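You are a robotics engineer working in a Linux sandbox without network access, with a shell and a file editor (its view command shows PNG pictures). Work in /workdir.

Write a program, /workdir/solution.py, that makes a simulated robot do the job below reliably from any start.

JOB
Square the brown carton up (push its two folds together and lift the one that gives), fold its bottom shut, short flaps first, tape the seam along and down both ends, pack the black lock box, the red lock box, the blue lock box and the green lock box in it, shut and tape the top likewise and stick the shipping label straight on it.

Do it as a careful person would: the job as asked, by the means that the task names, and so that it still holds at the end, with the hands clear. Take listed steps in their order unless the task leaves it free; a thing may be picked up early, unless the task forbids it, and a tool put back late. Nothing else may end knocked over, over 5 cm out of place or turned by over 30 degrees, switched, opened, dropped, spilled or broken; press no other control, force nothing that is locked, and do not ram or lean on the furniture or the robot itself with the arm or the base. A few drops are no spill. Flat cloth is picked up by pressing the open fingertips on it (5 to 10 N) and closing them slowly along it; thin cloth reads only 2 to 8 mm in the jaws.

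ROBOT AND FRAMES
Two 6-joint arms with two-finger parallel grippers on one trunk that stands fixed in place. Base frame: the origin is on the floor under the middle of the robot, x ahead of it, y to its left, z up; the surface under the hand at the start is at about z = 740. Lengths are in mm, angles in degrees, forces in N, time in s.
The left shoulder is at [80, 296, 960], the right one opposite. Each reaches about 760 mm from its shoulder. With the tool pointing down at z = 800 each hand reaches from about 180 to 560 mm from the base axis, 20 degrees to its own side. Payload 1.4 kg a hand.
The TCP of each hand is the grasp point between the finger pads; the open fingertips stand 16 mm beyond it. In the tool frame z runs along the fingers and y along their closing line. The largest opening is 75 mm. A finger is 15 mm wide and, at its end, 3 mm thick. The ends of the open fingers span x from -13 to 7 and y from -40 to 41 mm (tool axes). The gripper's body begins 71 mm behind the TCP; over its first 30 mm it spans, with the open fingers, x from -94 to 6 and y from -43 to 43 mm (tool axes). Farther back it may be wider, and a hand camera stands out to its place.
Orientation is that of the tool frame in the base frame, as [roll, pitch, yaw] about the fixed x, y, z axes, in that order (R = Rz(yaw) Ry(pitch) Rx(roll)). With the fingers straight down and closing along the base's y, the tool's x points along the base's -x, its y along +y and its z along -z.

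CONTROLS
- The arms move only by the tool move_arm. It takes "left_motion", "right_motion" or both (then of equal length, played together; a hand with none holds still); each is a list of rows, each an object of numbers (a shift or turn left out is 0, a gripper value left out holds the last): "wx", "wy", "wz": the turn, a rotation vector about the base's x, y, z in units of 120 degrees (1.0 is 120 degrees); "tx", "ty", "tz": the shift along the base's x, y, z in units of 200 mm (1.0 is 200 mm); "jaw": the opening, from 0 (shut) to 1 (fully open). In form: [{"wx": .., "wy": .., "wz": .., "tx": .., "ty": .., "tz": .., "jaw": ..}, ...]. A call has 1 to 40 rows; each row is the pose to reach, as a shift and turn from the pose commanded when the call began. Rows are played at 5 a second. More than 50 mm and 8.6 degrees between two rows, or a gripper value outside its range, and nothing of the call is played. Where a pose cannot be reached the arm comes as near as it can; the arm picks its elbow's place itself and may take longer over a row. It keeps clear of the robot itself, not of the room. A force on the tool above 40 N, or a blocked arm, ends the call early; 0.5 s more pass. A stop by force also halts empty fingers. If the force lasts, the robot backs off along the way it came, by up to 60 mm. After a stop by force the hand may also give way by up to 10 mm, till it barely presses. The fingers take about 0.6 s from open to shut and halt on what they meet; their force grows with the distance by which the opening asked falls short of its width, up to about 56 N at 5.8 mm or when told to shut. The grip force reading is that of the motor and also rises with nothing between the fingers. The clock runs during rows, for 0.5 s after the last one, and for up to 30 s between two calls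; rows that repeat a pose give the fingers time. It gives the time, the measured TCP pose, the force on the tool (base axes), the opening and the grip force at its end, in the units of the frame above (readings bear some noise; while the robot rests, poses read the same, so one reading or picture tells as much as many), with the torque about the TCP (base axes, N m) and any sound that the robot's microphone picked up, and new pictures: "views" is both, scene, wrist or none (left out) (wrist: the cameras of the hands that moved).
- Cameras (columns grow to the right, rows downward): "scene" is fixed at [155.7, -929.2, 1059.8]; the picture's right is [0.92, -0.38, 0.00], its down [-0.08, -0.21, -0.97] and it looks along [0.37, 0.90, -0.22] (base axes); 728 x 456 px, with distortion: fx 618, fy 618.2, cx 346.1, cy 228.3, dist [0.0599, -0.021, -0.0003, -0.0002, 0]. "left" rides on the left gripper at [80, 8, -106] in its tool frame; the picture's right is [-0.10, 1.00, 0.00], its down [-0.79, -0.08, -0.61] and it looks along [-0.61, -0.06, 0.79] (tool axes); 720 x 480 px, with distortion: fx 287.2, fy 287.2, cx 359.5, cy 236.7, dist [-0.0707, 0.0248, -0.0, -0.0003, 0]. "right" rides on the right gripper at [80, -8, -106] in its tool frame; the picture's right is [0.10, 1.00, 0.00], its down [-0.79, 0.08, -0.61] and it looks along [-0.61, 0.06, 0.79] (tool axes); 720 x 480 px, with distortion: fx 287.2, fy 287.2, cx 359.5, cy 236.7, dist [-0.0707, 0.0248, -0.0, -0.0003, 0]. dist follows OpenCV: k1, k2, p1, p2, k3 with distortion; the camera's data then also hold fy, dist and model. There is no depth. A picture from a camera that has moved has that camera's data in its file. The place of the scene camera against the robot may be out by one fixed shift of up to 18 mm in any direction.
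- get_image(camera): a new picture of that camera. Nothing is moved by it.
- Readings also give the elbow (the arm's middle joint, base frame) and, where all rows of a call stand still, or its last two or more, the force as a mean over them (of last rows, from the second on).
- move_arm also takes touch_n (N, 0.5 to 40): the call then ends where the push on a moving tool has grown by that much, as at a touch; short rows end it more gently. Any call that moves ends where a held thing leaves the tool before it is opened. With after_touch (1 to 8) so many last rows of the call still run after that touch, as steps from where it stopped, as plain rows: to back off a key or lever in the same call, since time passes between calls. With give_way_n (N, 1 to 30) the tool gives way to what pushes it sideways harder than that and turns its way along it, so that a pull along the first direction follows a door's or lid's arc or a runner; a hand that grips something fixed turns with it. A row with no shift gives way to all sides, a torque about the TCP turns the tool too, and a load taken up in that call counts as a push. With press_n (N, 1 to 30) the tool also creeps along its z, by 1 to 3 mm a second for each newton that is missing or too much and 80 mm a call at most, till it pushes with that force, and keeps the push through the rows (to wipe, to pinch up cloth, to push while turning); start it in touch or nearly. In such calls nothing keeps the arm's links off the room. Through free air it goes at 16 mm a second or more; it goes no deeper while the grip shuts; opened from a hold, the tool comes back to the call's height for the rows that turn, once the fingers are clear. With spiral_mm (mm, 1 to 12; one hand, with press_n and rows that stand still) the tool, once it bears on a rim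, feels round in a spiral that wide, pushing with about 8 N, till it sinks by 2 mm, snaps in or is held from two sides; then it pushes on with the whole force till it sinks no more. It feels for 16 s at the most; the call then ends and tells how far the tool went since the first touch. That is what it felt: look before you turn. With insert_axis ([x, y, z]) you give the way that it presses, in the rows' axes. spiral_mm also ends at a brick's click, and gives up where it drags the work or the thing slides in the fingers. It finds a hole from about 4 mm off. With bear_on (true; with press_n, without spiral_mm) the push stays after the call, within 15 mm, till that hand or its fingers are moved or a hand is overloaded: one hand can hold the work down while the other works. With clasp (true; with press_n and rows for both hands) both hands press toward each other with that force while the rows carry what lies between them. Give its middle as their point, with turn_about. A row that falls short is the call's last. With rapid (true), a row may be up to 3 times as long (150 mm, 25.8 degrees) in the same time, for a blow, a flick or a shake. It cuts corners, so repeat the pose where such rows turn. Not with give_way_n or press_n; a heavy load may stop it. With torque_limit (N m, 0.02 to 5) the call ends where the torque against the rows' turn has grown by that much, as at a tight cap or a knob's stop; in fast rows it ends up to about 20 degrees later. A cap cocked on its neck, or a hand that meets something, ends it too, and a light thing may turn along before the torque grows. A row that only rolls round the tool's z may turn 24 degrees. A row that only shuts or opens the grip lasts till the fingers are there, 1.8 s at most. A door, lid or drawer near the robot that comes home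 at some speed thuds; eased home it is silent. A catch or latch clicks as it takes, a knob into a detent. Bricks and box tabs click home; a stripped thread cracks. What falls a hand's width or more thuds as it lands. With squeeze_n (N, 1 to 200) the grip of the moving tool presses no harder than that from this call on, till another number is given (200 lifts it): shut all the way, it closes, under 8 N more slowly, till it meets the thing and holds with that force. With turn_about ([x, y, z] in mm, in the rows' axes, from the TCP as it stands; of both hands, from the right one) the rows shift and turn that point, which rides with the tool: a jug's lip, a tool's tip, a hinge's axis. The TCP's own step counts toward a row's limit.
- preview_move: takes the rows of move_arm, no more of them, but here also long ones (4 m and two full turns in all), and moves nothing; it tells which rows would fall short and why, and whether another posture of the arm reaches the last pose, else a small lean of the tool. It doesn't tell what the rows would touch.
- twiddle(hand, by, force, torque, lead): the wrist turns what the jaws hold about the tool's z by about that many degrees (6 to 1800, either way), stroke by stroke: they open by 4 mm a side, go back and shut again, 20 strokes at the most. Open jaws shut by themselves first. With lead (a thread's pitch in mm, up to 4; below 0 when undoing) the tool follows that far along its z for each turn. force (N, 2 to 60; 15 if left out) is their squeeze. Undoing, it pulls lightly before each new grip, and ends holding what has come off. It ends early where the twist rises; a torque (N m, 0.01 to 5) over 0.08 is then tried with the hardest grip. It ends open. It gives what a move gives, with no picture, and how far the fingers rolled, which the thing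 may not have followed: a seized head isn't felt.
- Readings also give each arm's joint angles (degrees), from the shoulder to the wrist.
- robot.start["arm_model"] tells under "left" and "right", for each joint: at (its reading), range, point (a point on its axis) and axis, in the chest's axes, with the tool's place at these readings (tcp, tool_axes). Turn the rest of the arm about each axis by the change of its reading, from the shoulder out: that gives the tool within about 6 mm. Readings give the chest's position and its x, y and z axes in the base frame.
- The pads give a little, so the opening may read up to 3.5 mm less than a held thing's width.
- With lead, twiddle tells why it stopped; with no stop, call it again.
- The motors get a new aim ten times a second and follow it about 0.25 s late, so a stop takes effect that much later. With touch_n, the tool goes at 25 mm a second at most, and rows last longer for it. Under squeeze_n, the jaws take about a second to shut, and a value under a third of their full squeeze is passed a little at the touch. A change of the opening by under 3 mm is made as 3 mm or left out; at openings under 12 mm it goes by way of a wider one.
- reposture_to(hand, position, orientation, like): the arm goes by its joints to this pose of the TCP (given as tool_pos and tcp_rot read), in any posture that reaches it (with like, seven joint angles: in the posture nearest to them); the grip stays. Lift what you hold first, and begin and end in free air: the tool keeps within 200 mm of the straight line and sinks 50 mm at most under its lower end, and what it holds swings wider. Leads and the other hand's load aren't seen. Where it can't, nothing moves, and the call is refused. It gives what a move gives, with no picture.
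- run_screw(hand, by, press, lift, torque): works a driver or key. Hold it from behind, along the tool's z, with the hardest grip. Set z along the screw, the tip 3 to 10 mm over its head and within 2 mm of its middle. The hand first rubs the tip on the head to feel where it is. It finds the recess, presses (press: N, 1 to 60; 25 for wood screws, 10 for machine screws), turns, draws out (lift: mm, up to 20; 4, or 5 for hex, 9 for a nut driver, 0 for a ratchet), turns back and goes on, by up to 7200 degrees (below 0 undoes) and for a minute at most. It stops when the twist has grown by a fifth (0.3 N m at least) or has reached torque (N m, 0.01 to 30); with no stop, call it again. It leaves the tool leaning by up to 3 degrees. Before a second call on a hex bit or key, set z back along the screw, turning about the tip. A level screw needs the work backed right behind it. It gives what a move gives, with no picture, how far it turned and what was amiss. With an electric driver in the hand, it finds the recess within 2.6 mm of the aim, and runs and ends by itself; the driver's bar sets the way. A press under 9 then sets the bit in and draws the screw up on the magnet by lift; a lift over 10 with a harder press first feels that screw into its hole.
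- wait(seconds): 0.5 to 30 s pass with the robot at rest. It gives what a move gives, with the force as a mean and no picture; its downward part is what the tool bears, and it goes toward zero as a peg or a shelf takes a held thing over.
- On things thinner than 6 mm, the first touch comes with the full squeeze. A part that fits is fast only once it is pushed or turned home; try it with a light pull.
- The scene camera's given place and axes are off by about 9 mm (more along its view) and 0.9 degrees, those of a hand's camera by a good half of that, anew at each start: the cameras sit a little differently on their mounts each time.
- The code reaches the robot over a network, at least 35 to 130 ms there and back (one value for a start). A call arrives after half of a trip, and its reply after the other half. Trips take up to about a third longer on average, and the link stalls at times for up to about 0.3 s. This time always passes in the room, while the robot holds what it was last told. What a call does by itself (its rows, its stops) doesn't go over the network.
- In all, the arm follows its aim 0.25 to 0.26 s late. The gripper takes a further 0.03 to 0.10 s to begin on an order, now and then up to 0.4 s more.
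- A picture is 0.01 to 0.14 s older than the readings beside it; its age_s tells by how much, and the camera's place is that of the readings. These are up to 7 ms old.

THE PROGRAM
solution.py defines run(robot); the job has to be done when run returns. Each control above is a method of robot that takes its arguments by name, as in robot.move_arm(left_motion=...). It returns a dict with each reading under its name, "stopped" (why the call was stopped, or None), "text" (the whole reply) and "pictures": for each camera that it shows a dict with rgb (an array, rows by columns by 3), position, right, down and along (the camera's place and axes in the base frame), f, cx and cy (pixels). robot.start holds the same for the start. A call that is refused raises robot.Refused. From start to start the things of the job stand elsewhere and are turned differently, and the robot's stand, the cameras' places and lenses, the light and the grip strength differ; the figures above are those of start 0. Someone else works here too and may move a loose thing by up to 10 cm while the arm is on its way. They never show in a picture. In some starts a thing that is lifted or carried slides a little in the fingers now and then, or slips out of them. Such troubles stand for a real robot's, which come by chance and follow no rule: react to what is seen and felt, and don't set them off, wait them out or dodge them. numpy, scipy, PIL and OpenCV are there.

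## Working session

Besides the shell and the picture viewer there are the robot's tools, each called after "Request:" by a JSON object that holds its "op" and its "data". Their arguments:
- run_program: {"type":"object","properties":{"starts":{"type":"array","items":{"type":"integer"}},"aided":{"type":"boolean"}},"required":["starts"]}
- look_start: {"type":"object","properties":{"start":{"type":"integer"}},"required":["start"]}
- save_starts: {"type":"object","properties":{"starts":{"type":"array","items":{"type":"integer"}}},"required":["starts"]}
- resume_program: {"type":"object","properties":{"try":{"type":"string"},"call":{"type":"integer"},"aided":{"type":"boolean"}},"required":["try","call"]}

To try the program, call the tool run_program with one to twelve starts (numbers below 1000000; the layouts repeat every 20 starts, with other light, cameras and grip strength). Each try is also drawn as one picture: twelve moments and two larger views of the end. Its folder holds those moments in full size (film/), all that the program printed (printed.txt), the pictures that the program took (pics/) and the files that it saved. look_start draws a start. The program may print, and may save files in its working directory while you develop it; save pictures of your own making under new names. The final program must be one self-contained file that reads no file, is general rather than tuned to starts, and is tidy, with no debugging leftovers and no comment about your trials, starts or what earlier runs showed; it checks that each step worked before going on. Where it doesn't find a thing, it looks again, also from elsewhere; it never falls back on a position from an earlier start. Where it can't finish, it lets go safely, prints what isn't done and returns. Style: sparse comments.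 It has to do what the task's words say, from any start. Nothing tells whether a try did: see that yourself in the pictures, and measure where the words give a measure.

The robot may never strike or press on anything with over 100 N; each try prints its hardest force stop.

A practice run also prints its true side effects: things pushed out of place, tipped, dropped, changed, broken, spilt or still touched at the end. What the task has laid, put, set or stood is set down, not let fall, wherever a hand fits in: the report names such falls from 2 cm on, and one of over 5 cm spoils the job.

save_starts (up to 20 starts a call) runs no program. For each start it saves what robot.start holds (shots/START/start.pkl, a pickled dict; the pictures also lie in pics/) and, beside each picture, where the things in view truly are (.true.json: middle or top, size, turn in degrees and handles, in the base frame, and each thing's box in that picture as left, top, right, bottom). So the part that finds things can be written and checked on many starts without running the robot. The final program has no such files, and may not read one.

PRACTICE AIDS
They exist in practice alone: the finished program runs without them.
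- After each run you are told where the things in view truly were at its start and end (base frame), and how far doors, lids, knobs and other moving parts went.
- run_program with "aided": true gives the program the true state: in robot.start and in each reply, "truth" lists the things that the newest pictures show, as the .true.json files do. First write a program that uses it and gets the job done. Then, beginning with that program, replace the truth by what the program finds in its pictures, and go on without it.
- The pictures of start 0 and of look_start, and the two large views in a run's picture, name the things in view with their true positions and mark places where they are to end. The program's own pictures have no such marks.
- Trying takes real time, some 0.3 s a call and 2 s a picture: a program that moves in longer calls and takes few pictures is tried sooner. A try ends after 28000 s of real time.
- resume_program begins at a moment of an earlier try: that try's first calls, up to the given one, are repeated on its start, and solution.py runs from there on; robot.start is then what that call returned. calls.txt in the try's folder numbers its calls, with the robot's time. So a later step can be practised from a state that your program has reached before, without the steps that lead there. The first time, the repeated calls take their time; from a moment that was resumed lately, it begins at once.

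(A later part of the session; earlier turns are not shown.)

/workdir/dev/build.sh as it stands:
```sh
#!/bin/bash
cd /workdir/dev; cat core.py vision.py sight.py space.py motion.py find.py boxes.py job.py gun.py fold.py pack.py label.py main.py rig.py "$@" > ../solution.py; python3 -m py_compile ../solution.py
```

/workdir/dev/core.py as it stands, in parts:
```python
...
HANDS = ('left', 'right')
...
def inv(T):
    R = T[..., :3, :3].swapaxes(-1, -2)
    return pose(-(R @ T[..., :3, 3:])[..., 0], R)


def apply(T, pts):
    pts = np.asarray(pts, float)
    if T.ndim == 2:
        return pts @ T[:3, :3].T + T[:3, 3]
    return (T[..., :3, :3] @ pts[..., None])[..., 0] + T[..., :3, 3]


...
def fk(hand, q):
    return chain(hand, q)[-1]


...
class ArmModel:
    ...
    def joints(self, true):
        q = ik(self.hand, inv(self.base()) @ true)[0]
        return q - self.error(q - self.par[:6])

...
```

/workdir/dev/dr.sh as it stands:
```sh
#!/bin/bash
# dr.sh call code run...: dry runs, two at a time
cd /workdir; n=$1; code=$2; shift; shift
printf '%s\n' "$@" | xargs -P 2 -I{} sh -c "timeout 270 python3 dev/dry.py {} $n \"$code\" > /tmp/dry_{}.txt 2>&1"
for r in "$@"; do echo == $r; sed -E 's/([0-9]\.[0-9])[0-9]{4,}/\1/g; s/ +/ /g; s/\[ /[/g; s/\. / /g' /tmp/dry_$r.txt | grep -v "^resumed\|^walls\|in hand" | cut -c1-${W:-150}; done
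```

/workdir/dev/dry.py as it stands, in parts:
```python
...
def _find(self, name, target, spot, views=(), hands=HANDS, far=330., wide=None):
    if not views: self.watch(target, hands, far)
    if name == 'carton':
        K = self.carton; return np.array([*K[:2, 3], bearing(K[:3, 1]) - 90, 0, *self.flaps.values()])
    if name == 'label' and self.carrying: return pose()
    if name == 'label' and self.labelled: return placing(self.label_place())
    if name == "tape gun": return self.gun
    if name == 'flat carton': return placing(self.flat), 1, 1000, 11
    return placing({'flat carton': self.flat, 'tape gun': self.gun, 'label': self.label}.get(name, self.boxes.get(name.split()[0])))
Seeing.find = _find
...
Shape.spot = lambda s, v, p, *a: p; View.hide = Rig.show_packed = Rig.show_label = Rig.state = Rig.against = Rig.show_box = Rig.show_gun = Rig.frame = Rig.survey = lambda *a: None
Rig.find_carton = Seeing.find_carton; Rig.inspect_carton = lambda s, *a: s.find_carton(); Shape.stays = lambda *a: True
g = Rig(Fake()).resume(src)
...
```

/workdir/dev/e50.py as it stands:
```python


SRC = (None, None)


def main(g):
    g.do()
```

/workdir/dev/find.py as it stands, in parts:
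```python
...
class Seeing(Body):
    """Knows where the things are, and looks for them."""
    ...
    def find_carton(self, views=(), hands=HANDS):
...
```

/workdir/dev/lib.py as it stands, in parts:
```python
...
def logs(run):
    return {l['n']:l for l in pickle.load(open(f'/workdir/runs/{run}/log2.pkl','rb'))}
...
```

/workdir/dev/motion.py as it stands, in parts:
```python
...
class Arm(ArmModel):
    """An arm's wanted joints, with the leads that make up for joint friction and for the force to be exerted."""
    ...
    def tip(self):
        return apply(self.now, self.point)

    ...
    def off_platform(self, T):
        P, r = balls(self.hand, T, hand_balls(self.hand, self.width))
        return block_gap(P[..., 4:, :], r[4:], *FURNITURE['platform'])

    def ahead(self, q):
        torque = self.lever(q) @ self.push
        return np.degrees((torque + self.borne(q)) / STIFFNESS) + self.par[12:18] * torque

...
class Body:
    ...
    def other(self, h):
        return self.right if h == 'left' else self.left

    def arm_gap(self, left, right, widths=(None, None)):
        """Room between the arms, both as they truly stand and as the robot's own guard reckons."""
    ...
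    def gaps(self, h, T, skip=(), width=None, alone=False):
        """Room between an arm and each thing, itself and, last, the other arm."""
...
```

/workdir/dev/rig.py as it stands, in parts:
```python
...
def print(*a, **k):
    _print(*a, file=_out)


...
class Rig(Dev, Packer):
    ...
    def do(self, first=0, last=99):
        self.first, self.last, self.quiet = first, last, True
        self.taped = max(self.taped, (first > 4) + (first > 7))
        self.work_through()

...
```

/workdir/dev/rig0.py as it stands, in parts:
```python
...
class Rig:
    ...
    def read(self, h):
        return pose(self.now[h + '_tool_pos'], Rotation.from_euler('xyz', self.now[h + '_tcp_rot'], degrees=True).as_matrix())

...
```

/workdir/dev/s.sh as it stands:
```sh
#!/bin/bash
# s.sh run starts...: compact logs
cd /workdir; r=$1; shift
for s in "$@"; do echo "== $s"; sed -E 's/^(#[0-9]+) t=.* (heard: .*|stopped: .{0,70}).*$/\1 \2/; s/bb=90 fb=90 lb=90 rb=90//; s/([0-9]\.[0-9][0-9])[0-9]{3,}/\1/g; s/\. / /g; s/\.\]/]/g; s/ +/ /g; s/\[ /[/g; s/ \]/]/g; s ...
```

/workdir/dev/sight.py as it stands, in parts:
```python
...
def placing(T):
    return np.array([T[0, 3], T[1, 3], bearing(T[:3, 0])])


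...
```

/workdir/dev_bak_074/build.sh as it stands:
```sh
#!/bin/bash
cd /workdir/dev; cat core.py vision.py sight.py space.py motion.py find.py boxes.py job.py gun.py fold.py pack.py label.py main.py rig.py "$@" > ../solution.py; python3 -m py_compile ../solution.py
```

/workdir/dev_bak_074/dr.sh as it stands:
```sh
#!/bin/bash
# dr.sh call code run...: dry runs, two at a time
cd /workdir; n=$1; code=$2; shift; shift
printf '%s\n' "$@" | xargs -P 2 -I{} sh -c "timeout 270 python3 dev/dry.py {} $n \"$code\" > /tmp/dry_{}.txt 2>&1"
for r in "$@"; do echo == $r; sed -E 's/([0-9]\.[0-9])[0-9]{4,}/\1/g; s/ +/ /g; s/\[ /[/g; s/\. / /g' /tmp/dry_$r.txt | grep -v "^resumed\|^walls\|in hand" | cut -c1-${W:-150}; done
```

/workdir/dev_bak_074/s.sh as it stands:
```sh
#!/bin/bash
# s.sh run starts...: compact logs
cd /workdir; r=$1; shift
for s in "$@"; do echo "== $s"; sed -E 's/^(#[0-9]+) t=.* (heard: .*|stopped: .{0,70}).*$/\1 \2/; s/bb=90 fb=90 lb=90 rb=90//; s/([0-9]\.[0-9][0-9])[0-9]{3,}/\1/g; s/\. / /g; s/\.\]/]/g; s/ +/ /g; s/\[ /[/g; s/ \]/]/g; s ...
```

```bash
cd /workdir; W=190 dev/s.sh 092 260 | head -50
```

```text
== 260
 inspect 158 [(0.71, 1849)] (array([384.8, -94.7, 40.9, 0.8, -1 , 58.6, -1.7, 21.6]), 0.87, 1982.21, False, 75.0)
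 K [378.6 -93.5 861.2] yaw 40.3 lb=64 rb=22 rw=91
lay 65.75 [(0, 58, 45), (-45, 51, 195)] [(24.0, 867), (21.75, 277)]
 stays [-1.1 0.9 0.3] 0.89 1471
 found 159 carton [384.8 -94.7 860.5] 40.9 shear 0.8 [-1 59 -2 22] [(0.89, 1471)] err [2.2 -0.7 -0.8 -0.1]
 K [378.7 -93.7 861.3] yaw 40.2 lb=64 rb=22 rw=91
 161 [1 -3.2 3.5] [1.7 0.1 2.2] K [380 -94.2 861.7] yaw 40.1 lb=64 rb=22 rw=91
 MOVED 162 flat [44 -39 -1] -3 90
 162 [1.1 -0 0.2] [0 -0.1 0.9] K [424.9 -134.4 861.3] yaw 37.8 lb=64 rb=22 rw=93
 found 165 carton [430.9 -133.8 860.5] 38.3 shear 2.0 [-1 62 -1 20] [(0.87, 2582)] err [2.2 -0.7 -0.7 -0.7]
 K [424.2 -133.4 861.2] yaw 38.2 lb=64 rb=22 rw=93
short ['right'] 40.58 [10 30 210 0.5]
 stays [-4.4 -0.3 -1.4] 0.8 2028
 found 166 carton [430.9 -133.8 860.5] 38.3 shear 2.0 [-1 62 -1 20] [(0.8, 2028)] err [2.4 -1.2 -0.6 -0.7]
 K [424 -132.9 861.1] yaw 38.2 lb=64 rb=22 rw=93
 169 20 lag -19 5.0 [3.3 -4.2 0] [2.3 -3.1 -0] [-1.4 2.1 -0.9] K [429.5 -142.4 861.2] yaw 37.1 lb=64 rb=44 rw=90
 170 35 lag -7 2.5 [3.6 -4.6 0] [0.9 -1.2 -0.3] [0 1.1 -2] K [429.5 -142.4 861.2] yaw 37.1 lb=64 rb=46 rw=90
 171 50 lag 0 2.5 [3.7 -4.6 0] [0.8 -1 -0.4] [-0.3 1.3 -3.1] K [430 -142 861.2] yaw 37.3 lb=64 rb=53 rw=90
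 172 70 lag 2 2.5 [3.2 -4.1 0] [0.6 -0.7 -0.8] [-0.1 0.9 -3.4] K [430 -141 861.2] yaw 37.2 lb=64 rb=70 rw=89
 173 90 lag 1 2.8 [1.4 -1.8 0] [0.2 -0.3 -0.8] [-0.1 0.3 -3] K [430 -141 861.2] yaw 37.2 lb=64 rb=91 rw=89
 174 105 lag -1 3.0 [-0.7 0.9 0] [0.3 -0.4 -1.2] [0.1 0.3 -3.2] K [430 -141 861.2] yaw 37.2 lb=64 rb=107 rw=89
 175 118 lag -5 2.8 [-3 3.8 0] [0.3 -0.3 -1.1] [-0 0.3 -2.5] K [430 -141 861.2] yaw 37.2 lb=64 rb=121 rw=89
 inspect 178 [(0.91, 3035)] (array([436.1, -141.6, 38.6, -2.1, -0.8, 61.6, -1.4, 72.9]), 0.90, 3035.33, False, 75.0)
 K [429.5 -140.4 861.1] yaw 37.3 lb=64 rb=69 rw=89
 pinch 0 37.8 [1 80 80 90 11.4] [14.4]
 pinch 180 34.6 [-1 98 80 -90 16.4] [13.2]
long [(37.76, 0), (34.58, 180)]
 stays [-2 1.6 -0.1] 0.9 1852
 found 179 carton [436.1 -141.6 860.5] 38.6 shear -2.1 [-1 62 -1 73] [(0.9, 1852)] err [1.7 -1.4 -0.7 0.6]
 K [429.8 -140.6 861.2] yaw 37.3 lb=64 rb=69 rw=89
 181 foot [-0.3 0.7 -5.1] 2.8 K [428.7 -140.4 861.4] yaw 36.8 fb=-4 lb=94 rb=99
 184 turned K [428 -140.8 861.2] yaw 37.0 bb=43 lb=85 rb=88 rw=89
last 34.83 [55 -90 40] [20 0 240 0] 0
 188 15 lag -1 7.0 [434 -143.9 38.9] [-2.4 -6.5 -3.7] [5 3.9 -1.3] K [430.9 -140.1 862] yaw 38.5 bb=45 fb=14 lb=85 rb=88 rw=89
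 189 30 lag 5 6.9 [436.6 -141.3 39.4] [-2.4 -6 -3.6] [4.6 4 -3.7] K [433.8 -137.1 861.2] yaw 39.4 bb=45 fb=23 lb=85 rb=88 rw=89
 190 44 lag -3 7.7 [436.4 -141.3 39.3] [-2.3 -5.5 -3.5] [3.5 3.1 -3.2] K [434.4 -138 861.2] yaw 39.6 bb=45 fb=46 lb=87 rb=87 rw=90
 191 58 lag 0 7.1 [435.9 -141.7 39.2] [-0.8 -4.4 -3.6] [2.6 2.7 -5.6] K [434.4 -138 861.2] yaw 39.6 bb=45 fb=57 lb=88 rb=87 rw=90
 192 74 lag -2 7.1 [435.9 -141.3 39.1] [-0.4 -2.4 -3.3] [1.5 1.6 -6.4] K [434.4 -138 861.2] yaw 39.6 bb=45 fb=76 lb=89 rb=89 rw=90
 193 90 lag 3 6.8 [436.8 -141 39.3] [1.2 -1.4 -3.5] [0.7 1.2 -8.8] K [434.4 -138 861.2] yaw 39.6 bb=45 fb=90 lb=90 rb=90 rw=90
 195 draw -4.4 2.5 K [434.7 -138 861.2] yaw 39.7 bb=45 fb=90 lb=90 rb=90 rw=90
 196 draw -4.4 2.6 K [434.7 -138 861.2] yaw 39.7 bb=45 fb=90 lb=90 rb=90 rw=90
 197 draw -4.4 2.7 K [434.7 -138 861.2] yaw 39.7 bb=45 fb=90 lb=90 rb=90 rw=90
 198 draw -4.4 2.6 K [434.7 -138 861.2] yaw 39.7 bb=45 fb=90 lb=90 rb=90 rw=90
 199 draw -4.4 2.8 K [434.7 -138 861.2] yaw 39.7 bb=45 fb=90 lb=90 rb=90 rw=90
 200 draw -4.4 3.0 K [434.7 -138 861.2] yaw 39.7 bb=45 fb=90 lb=90 rb=90 rw=90
 203 let go K [436.3 -138.5 861.2] yaw 39.3 bb=24 fb=90 lb=90 rb=90 rw=90
 206 [-2 -2.4 -3] K [435.7 -139.5 861.2] yaw 39.3 bb=41 fb=90 lb=90 rb=90 rw=90
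 207 [-2.5 -2.7 -5.6] K [435.7 -139.5 861.2] yaw 39.3 bb=55 fb=90 lb=90 rb=90 rw=90
 208 [-2.6 -0 -5.1] K [435.7 -139.5 861.2] yaw 39.3 bb=83 fb=90 lb=90 rb=90 rw=90
```

```bash
cd /workdir; python3 - <<'E'
p='/workdir/dev/dry.py'; s=open(p).read()
s=s.replace('''    if name == "tape gun": return self.gun\n''','''    if name == "tape gun": return self.gun\n    if name == 'flat carton': return placing(self.flat), 1, 1000, 11\n''')
s=s.replace("Rig.inspect_carton = Rig.find_carton = Seeing.find_carton;","Rig.find_carton = Seeing.find_carton; Rig.inspect_carton = lambda s, *a: s.find_carton();")
open(p,'w').write(s)
E
cat dev/all.sh; dev/build.sh e50.py; timeout 570 dev/all.sh "g.do(1,6)" 2>&1 | cut -c1-200 | tail -70
```

```text
#!/bin/bash
# all.sh code: dry run of every layout
cd /workdir; N=40000 W=${W:-110} dev/dr.sh 17 "$1" 082_start0 078_start121 078_start142 082_start3 078_start184 082_start5 078_start206 081_start227 082_start8 081_start229 081_start230 082_start11 081_start232 082_start13 082_start14 081_start235 081_start236 081_start237 082_start19
square [467.9 -90 -2.5] [(15.575, 21)] [(15.0, 111)] 48.775
square [467.9 -90 -2.5] [(15.575, 21)] [(15.0, 111)] 48.775
drag [407.9 -90 -2.5] [467.9 -90 -2.5] right 15.0 120 0 0 -75
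square [467.9 -90 -2.5] [(15.575, 21)] [(15.0, 111)] 48.775
move blue right 8.5 -16 [310 65 60.]
 close [0 0 0.] 1 1000
skim left 2.3 6.7
pin 4.5 2.3 4.8 [-108.5 68.8 7.1]
skim right 0.9 2.4
shear 0.0
STEP 3 standing it on end 66 227.6 9
stand left (7.8, 0, -45, 90, -20)
STEP 4 folding and taping the bottom 76 249.0 11
move gun [480 -460 60.] -70 0 0 30.0
short ['left', 'right'] 32.7 [20 30 300 0.5]
 pinch 0 43.0 [1 80 80 90 11.4] [14.4]
 pinch 180 21.4 [-1 98 80 -90 16.4] [7.9]
long [(42.9, 0), (21.4, 180)]
last 34.8 [45 -90 40] [30 -15 270 0.] 0
steady 18.0 8.3 60 120 40 180
sealed 1 True
STEP 5 turning it over 178 437.4 20
lay 65.75 [(0, 58, 75), (-45, 58, 15)] [(24.0, 869), (21.75, 289)]
stand left (7.8, 0, -45, 90, -20)
DONE 196 480.6
 end 480.6 25
== 082_start19
STEP 1 making room 17 81.4 1
work [410 -165 39.] 80.2 91.3
move black left 29.2 0 [460 115 -160.]
 close [0 0 0.] 1 1000
move green right 27.1 0 [685 -285 20.]
 close [0 0 0.] 1 1000
STEP 2 squaring the carton up 37 120.2 3
square [327.4 -163 -29.1] [] [] -999
square [449.7 -93.6 0.9] [(15.575, 13)] [(15.0, 136)] 49.575
square [437.7 -93.6 0.9] [(15.575, 9)] [(15.0, 136)] 49.575
square [449.7 -113.6 0.9] [(15.575, 14)] [(15.0, 136)] 49.575
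square [437.7 -113.6 0.9] [(15.575, 9)] [(15.0, 136)] 49.575
square [449.7 -73.6 0.9] [(15.575, 12)] [(15.0, 136)] 49.575
square [437.7 -73.6 0.9] [(15.575, 9)] [(15.0, 136)] 49.575
square [462.8 -74.5 -9.1] [(15.575, 33)] [(15.0, 136)] 49.575
square [450.8 -74.5 -9.1] [(15.575, 33)] [(15.0, 136)] 49.575
square [462.8 -74.5 -9.1] [(15.575, 33)] [(15.0, 136)] 49.575
square [462.8 -74.5 -9.1] [(15.575, 33)] [(15.0, 136)] 49.575
square [462.8 -74.5 -9.1] [(15.575, 33)] [(15.0, 136)] 49.575
square [462.8 -74.5 -9.1] [(15.575, 33)] [(15.0, 136)] 49.575
drag [327.4 -163 -29.1] [462.8 -74.5 -9.1] right 15.0 100 0 0 -75
square [462.8 -74.5 -9.1] [(15.575, 33)] [(15.0, 136)] 49.575
move blue left 3.0 -24 [610 265 160.]
 close [0 0 0.] 1 1000
skim left 3.1 7.6
pin 4.5 3.1 3.2 [-108.7 68.9 6.4]
skim right 0.8 2.2
shear 0.0
STEP 3 standing it on end 86 268.8 13
stand left (7.8, 0, -45, 90, -20)
STEP 4 folding and taping the bottom 96 290.2 15
move gun [100 -540 -20.] -70 0 0 30.0
short ['left', 'right'] 32.7 [20 30 300 0.5]
 pinch 0 42.5 [1 80 80 90 11.4] [14.4]
long [(42.4, 0)]
last 34.8 [55 -90 40] [30 0 270 0.] 0
steady 16.2 8.3 84 120 40 180
sealed 1 True
STEP 5 turning it over 199 486.2 23
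lay 65.75 [(0, 58, 45), (-45, 58, 195)] [(24.0, 867), (21.75, 301)]
stand left (7.8, 0, -45, 90, -20)
DONE 217 532.4
 end 532.4 28
```

```bash
cd /workdir; for r in 082_start0 078_start121 078_start142 082_start3 078_start184 082_start5 078_start206 081_start227 082_start8 081_start229 081_start230 082_start11 081_start232 082_start13 082_start14 081_start235 081_start236 081_start237 082_start19; do f=/tmp/dry_$r.txt; echo ${r#*start} $(grep -c Trouble $f) $(grep -E "^stand|^pin |^DONE|^Not|^lay|^drag" $f | sed -E 's/^drag.*\] \[(.*)\] (left|right).*/drag[\1]/; s/^pin .*\[ *-?[0-9.]+ +([0-9]+).*/pin y\1/; s/^stand ([a-z])[a-z]* \((-?[0-9.]+),.*/stand \1 \2/; s/^lay ([0-9]+).*/lay \1/' | tr '\n' ';' | sed 's/  */ /g'); done
```

```text
0 0 pin y37;stand l 4.1;lay 65;stand l 7.8;DONE 177 441.0;
121 0 pin y38;stand l 7.8;lay 65;stand l 6.5;DONE 176 438.0;
142 0 drag[ 463. -111.1 0.4];pin y37;stand l 7.8;lay 65;stand l 7.8;DONE 196 485.0;
3 0 pin y68;stand l 3.0;lay 65;stand l 7.8;DONE 177 441.2;
184 0 drag[455.5 -65.8 5. ];pin y38;stand l 6.7;lay 65;stand l 7.8;DONE 186 459.2;
5 0 drag[455. -85.1 3.9];pin y37;stand l 6.4;lay 64;stand l 7.8;DONE 187 463.4;
206 0 drag[457.7 -82.2 -0.1];pin y38;stand l 7.4;lay 65;stand l 7.8;DONE 207 510.5;
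227 0 pin y36;stand l 7.8;lay 65;stand l 7.8;DONE 177 438.9;
8 0 drag[457.9 -96.4 8.3];pin y68;stand l 7.7;lay 65;stand l 7.8;DONE 197 484.7;
229 0 drag[ 455.4 -104.8 7. ];pin y93;stand l 7.2;lay 65;stand l 7.8;DONE 186 460.3;
230 0 drag[469.3 -65.8 1.3];pin y67;stand l 7.8;lay 65;stand l 7.8;DONE 196 483.4;
11 3 drag[454.3 -25.5 -13.3];pin y68;stand l -1.0;lay 65;stand l 8.4;stand l 7.8;stand l 7.8;lay 62;stand l 5.4;DONE 240 576.8;
232 0 drag[457.4 -50. 4.2];pin y93;stand l 6.0;lay 65;stand l 7.8;DONE 186 458.2;
13 1 pin y93;stand l 7.8;lay 65;stand l 7.2;stand l 5.8;DONE 197 482.9;
14 0 drag[458.2 -94.4 -0. ];pin y37;stand l 7.8;lay 65;stand l 7.8;DONE 197 488.0;
235 0 drag[ 463.7 -105.9 -5.2];pin y37;stand l 7.8;lay 65;stand l 7.8;DONE 187 465.3;
236 0 drag[475.1 -77.1 -3.4];pin y38;stand l 7.8;lay 65;stand l 7.8;DONE 196 483.0;
237 0 drag[467.9 -90. -2.5];pin y68;stand l 7.8;lay 65;stand l 7.8;DONE 196 480.6;
19 0 drag[462.8 -74.5 -9.1];pin y68;stand l 7.8;lay 65;stand l 7.8;DONE 217 532.4;
```

```bash
cd /workdir; grep -B3 Trouble /tmp/dry_082_start11.txt /tmp/dry_082_start13.txt | cut -c10-200; cat > /tmp/b.py <<'E'
exec(open('/workdir/dev/lib.py').read())
for d in sorted(glob.glob('/workdir/runs/08[59]_*/log2.pkl')):
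    run=d.split('/')[-2]
    L=logs(run); out=[]
    for n in sorted(L)[:120]:
        A=Arm.__new__(Arm); A.__dict__.update(L[n]['arms']['left'])
        if A.push[2]<-6 and A.tip[2]<750 and A.width<1 and L[n]['memo'].get('carton') is None and (n-1 in L and not L[n-1]['arms']['left']['push'].any()):
            C=L[n]['memo']['flat']; g=[]; f=-A.push[2]
            for F in (0,7.2,9,12):
                A.push=-F*Z; g.append(round(float(A.off_platform(fk('left',A.q+A.ahead(A.q))))))
            out.append((round(f,1),g,int(apply(inv(C),A.tip)[1])))
    print(run, out[:1])
E
python3 /tmp/b.py | sed 's/np.float64//g'
```

```text
082_start11.txt-lay 65.75 [(0, 58, 45), (-45, 58, 45)] [(24.0, 867), (21.75, 291)]
082_start11.txt-stand left (8.4, 0, -30, 90, -20)
082_start11.txt-   TIGHT left 198 other -14.0
082_start11.txt:Trouble with turning it over: no free way for the left hand to [ 324. -149.  911.]

082_start11.txt-STEP 5 turning it over 207 509.2 26
082_start11.txt-stand left (7.8, 0, -30, 90, -20)
082_start11.txt-   aside right 207 [ 218.9 -389.8  990. ]
082_start11.txt:Trouble with turning it over: no free way for the left hand to [ 324. -149.  911.]

082_start11.txt-STEP 5 turning it over 215 523.8 26
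082_start11.txt-stand left (7.8, 0, -30, 90, -20)
082_start11.txt-   aside right 215 [ 218.9 -389.8  990. ]
082_start11.txt:Trouble with turning it over: no free way for the left hand to [ 324. -149.  911.]

082_start13.txt-lay 65.75 [(0, 58, 45), (-45, 58, 180)] [(24.0, 867), (21.75, 300)]
082_start13.txt-stand left (7.2, -25, -30, 90, -20)
082_start13.txt-   TIGHT left 178 other -20.0
082_start13.txt:Trouble with turning it over: no free way for the left hand to [ 324. -161.  911.]
085_start247 [((12.0), [68, 58, 56, 53], 40)]
085_start248 [((12.0), [6, -6, -9, -14], 40)]
085_start249 [((12.0), [13, 9, 6, 2], 74)]
085_start250 [((12.0), [30, 20, 17, 13], 70)]
085_start251 [((12.0), [54, 45, 42, 39], 36)]
085_start252 [((12.0), [26, 18, 15, 11], 41)]
085_start253 [((12.0), [70, 60, 58, 55], 96)]
085_start255 [((12.0), [20, 7, 4, -1], 40)]
085_start256 [((12.0), [20, 7, 4, 0], 43)]
085_start257 [((12.0), [17, 6, 3, -1], 70)]
085_start258 [((12.0), [51, 38, 35, 31], 72)]
085_start259 [((12.0), [79, 70, 68, 64], 40)]
089_start248 [((7.2), [6, -6, -9, -14], 40)]
089_start251 [((12.0), [118, 109, 107, 101], 37)]
089_start256 [((12.0), [33, 24, 21, 16], 98)]
089_start260 [((12.0), [27, 16, 13, 8], 38)]
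089_start261 [((9.6), [21, 10, 7, 3], 41)]
089_start262 [((12.0), [26, 13, 10, 6], 39)]
089_start263 [((12.0), [29, 20, 17, 14], 70)]
089_start264 [((12.0), [31, 21, 18, 14], 93)]
089_start265 [((12.0), [27, 20, 17, 11], 40)]
089_start267 [((12.0), [66, 56, 54, 50], 40)]
089_start270 [((12.0), [37, 27, 25, 20], 96)]
089_start278 [((12.0), [50, 38, 35, 30], 70)]
```

```bash
cd /workdir; cat > /tmp/c.py <<'E'
old = g.route
def route(h, goal, skip=(), width=None):
    try: return old(h, goal, skip, width)
    except Failed:
        ends = [(goal if hand == h else g.arms[hand].goal)[None] for hand in HANDS]
        names = [n for n in g.blocks if not n.startswith(skip)] + ['self', 'other']
        G = g.gaps(h, goal, skip, width)
        print('NOWAY', g.arm_gap(*ends), [(names[i], G[i].round()) for i in np.argsort(G)[:4]], g.arms[h].joints(goal), g.arms[h].q, g.other(h).q, placing(g.work), g.carton_place)
        raise
g.route = route
g.do(1, 6)
E
N=90000 W=260 dev/dr.sh 17 "exec(open('/tmp/c.py').read())" 082_start11 082_start13 | grep -E "NOWAY|==|Trouble|^stand"
```

```text
== 082_start11
stand left (-1.0, 25, -30, 90, -20)
stand left (8.4, 0, -30, 90, -20)
NOWAY [-9.8] [('other', -14.0), ('carton flap 000', 16.0), ('platform', 25.0), ('right foot', 29.0)] [79.5 63.7 45.8 55.2 163.6 -1 ] [46.9 10.1 82.3 55.2 92.1 2.4] [-8.7 -23.4 120.1 69.2 88.8 -8 ] [410 -115 39.] [453.5 -79.8 39 ]
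Trouble with turning it over: no free way for the left hand to [324 -149 911.]
stand left (7.8, 0, -30, 90, -20)
NOWAY [-10.9] [('other', 7.0), ('carton flap 000', 19.0), ('platform', 25.0), ('right foot', 29.0)] [79.5 63.7 45.8 55.2 163.6 -1 ] [-10 -26.7 120.8 67.4 89 -10.3] [-28.3 -23.6 120.1 69.3 89.3 -7.7] [410 -115 39.] [453.5 -79.8 39 ]
Trouble with turning it over: no free way for the left hand to [324 -149 911.]
stand left (7.8, 0, -30, 90, -20)
NOWAY [-10.9] [('other', 7.0), ('carton flap 000', 19.0), ('platform', 25.0), ('right foot', 29.0)] [79.5 63.7 45.8 55.2 163.6 -1 ] [-10 -26.7 120.8 67.4 89 -10.3] [-28.3 -23.6 120.1 69.3 89.3 -7.7] [410 -115 39.] [453.5 -79.8 39 ]
Trouble with turning it over: no free way for the left hand to [324 -149 911.]
stand left (5.4, 25, -45, 90, -20)
== 082_start13
stand left (7.8, 0, -45, 90, -20)
stand left (7.2, -25, -30, 90, -20)
NOWAY [-17.6] [('other', -20.0), ('carton flap 000', 16.0), ('platform', 25.0), ('right foot', 28.0)] [77.6 66.2 42.2 56.1 161.5 -4.1] [44.9 8.8 84.9 59.2 89.3 2.5] [-8.6 -21.1 119 71.1 89.2 -5.6] [410 -95 39.] [438 -72.3 39 ]
Trouble with turning it over: no free way for the left hand to [324 -161 911.]
stand left (5.8, 0, -30, 90, -20)
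```

```bash
cd /workdir/dev; ls; wc -l *.py | tail -40; cat build.sh final.sh all.sh dr.sh
```

```text
all.sh
bak081
bak082
bak085
bak089
bound.pkl
boxes.py
build.sh
bx.py
cal0.pkl
cal1.pkl
cal11.pkl
camerr.py
chk.py
chk2.py
core.py
core_old.py
dr.sh
dry.py
e1.py
e10.py
e11.py
e12.py
e13.py
e14.py
e15.py
e16.py
e17.py
e18.py
e19.py
e2.py
e20.py
e21.py
e22.py
e23.py
e24.py
e25.py
e26.py
e27.py
e28.py
e29.py
e3.py
e30.py
e31.py
e32.py
e33.py
e4.py
e40.py
e41.py
e42.py
e43.py
e44.py
e45.py
e46.py
e5.py
e50.py
e51.py
e52.py
e53.py
e54.py
e55.py
e56.py
e57.py
e6.py
e7.py
e8.py
e9.py
e_cal.py
ed.py
final.sh
find.py
fit1.py
fold.py
fold_old.py
fr.py
gun.py
job.py
job_clasp_old.py
kin0.py
kp.py
label.py
lag.py
last.sh
lay.py
layouts.pkl
lg.py
lib.py
main.py
mont.py
motion.py
motion_old.py
o.sh
ov.py
p1.py
pack.py
pick_cal.py
pv.py
pv2.py
pv3.py
r1.py
r2.py
r3.py
r4.py
r5.py
r6.py
r7.py
rig.py
rig0.py
s.sh
scan.py
sfm.py
show.sh
sight.py
snd.py
space.py
t_carry.py
t_edge.py
t_flip.py
t_ik.py
t_land.py
t_slide.py
t_sp.py
t_sp2.py
t_sv.py
t_ud.py
trk.py
vision.py
     9 lg.py
    83 lib.py
    87 main.py
    21 mont.py
   367 motion.py
   167 motion_old.py
    18 ov.py
    19 p1.py
   149 pack.py
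    11 pick_cal.py
    13 pv.py
    27 pv2.py
    28 pv3.py
    15 r1.py
    22 r2.py
    22 r3.py
     9 r4.py
    10 r5.py
    23 r6.py
    24 r7.py
   200 rig.py
   170 rig0.py
    36 scan.py
    84 sfm.py
   215 sight.py
    12 snd.py
    50 space.py
     8 t_carry.py
    13 t_edge.py
    20 t_flip.py
    23 t_ik.py
    22 t_land.py
    18 t_slide.py
    14 t_sp.py
    22 t_sp2.py
     9 t_sv.py
    14 t_ud.py
     9 trk.py
   210 vision.py
  5637 total
#!/bin/bash
cd /workdir/dev; cat core.py vision.py sight.py space.py motion.py find.py boxes.py job.py gun.py fold.py pack.py label.py main.py rig.py "$@" > ../solution.py; python3 -m py_compile ../solution.py
#!/bin/bash
cd /workdir/dev
{ cat <<'H'
"""Squares up a flat carton, folds and tapes its bottom, packs four lock boxes, shuts and tapes the top and labels it."""
H
cat core.py vision.py sight.py space.py motion.py find.py boxes.py job.py gun.py fold.py pack.py label.py main.py | grep -v '# dev$'
cat <<'T'


def run(robot):
    Packer(robot).work_through()
T
} > ../solution.py
python3 -m py_compile ../solution.py && wc ../solution.py
#!/bin/bash
# all.sh code: dry run of every layout
cd /workdir; N=40000 W=${W:-110} dev/dr.sh 17 "$1" 082_start0 078_start121 078_start142 082_start3 078_start184 082_start5 078_start206 081_start227 082_start8 081_start229 081_start230 082_start11 081_start232 082_start13 082_start14 081_start235 081_start236 081_start237 082_start19
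#!/bin/bash
# dr.sh call code run...: dry runs, two at a time
cd /workdir; n=$1; code=$2; shift; shift
printf '%s\n' "$@" | xargs -P 2 -I{} sh -c "timeout 270 python3 dev/dry.py {} $n \"$code\" > /tmp/dry_{}.txt 2>&1"
for r in "$@"; do echo == $r; sed -E 's/([0-9]\.[0-9])[0-9]{4,}/\1/g; s/ +/ /g; s/\[ /[/g; s/\. / /g' /tmp/dry_$r.txt | grep -v "^resumed\|^walls\|in hand" | cut -c1-${W:-150}; done
```

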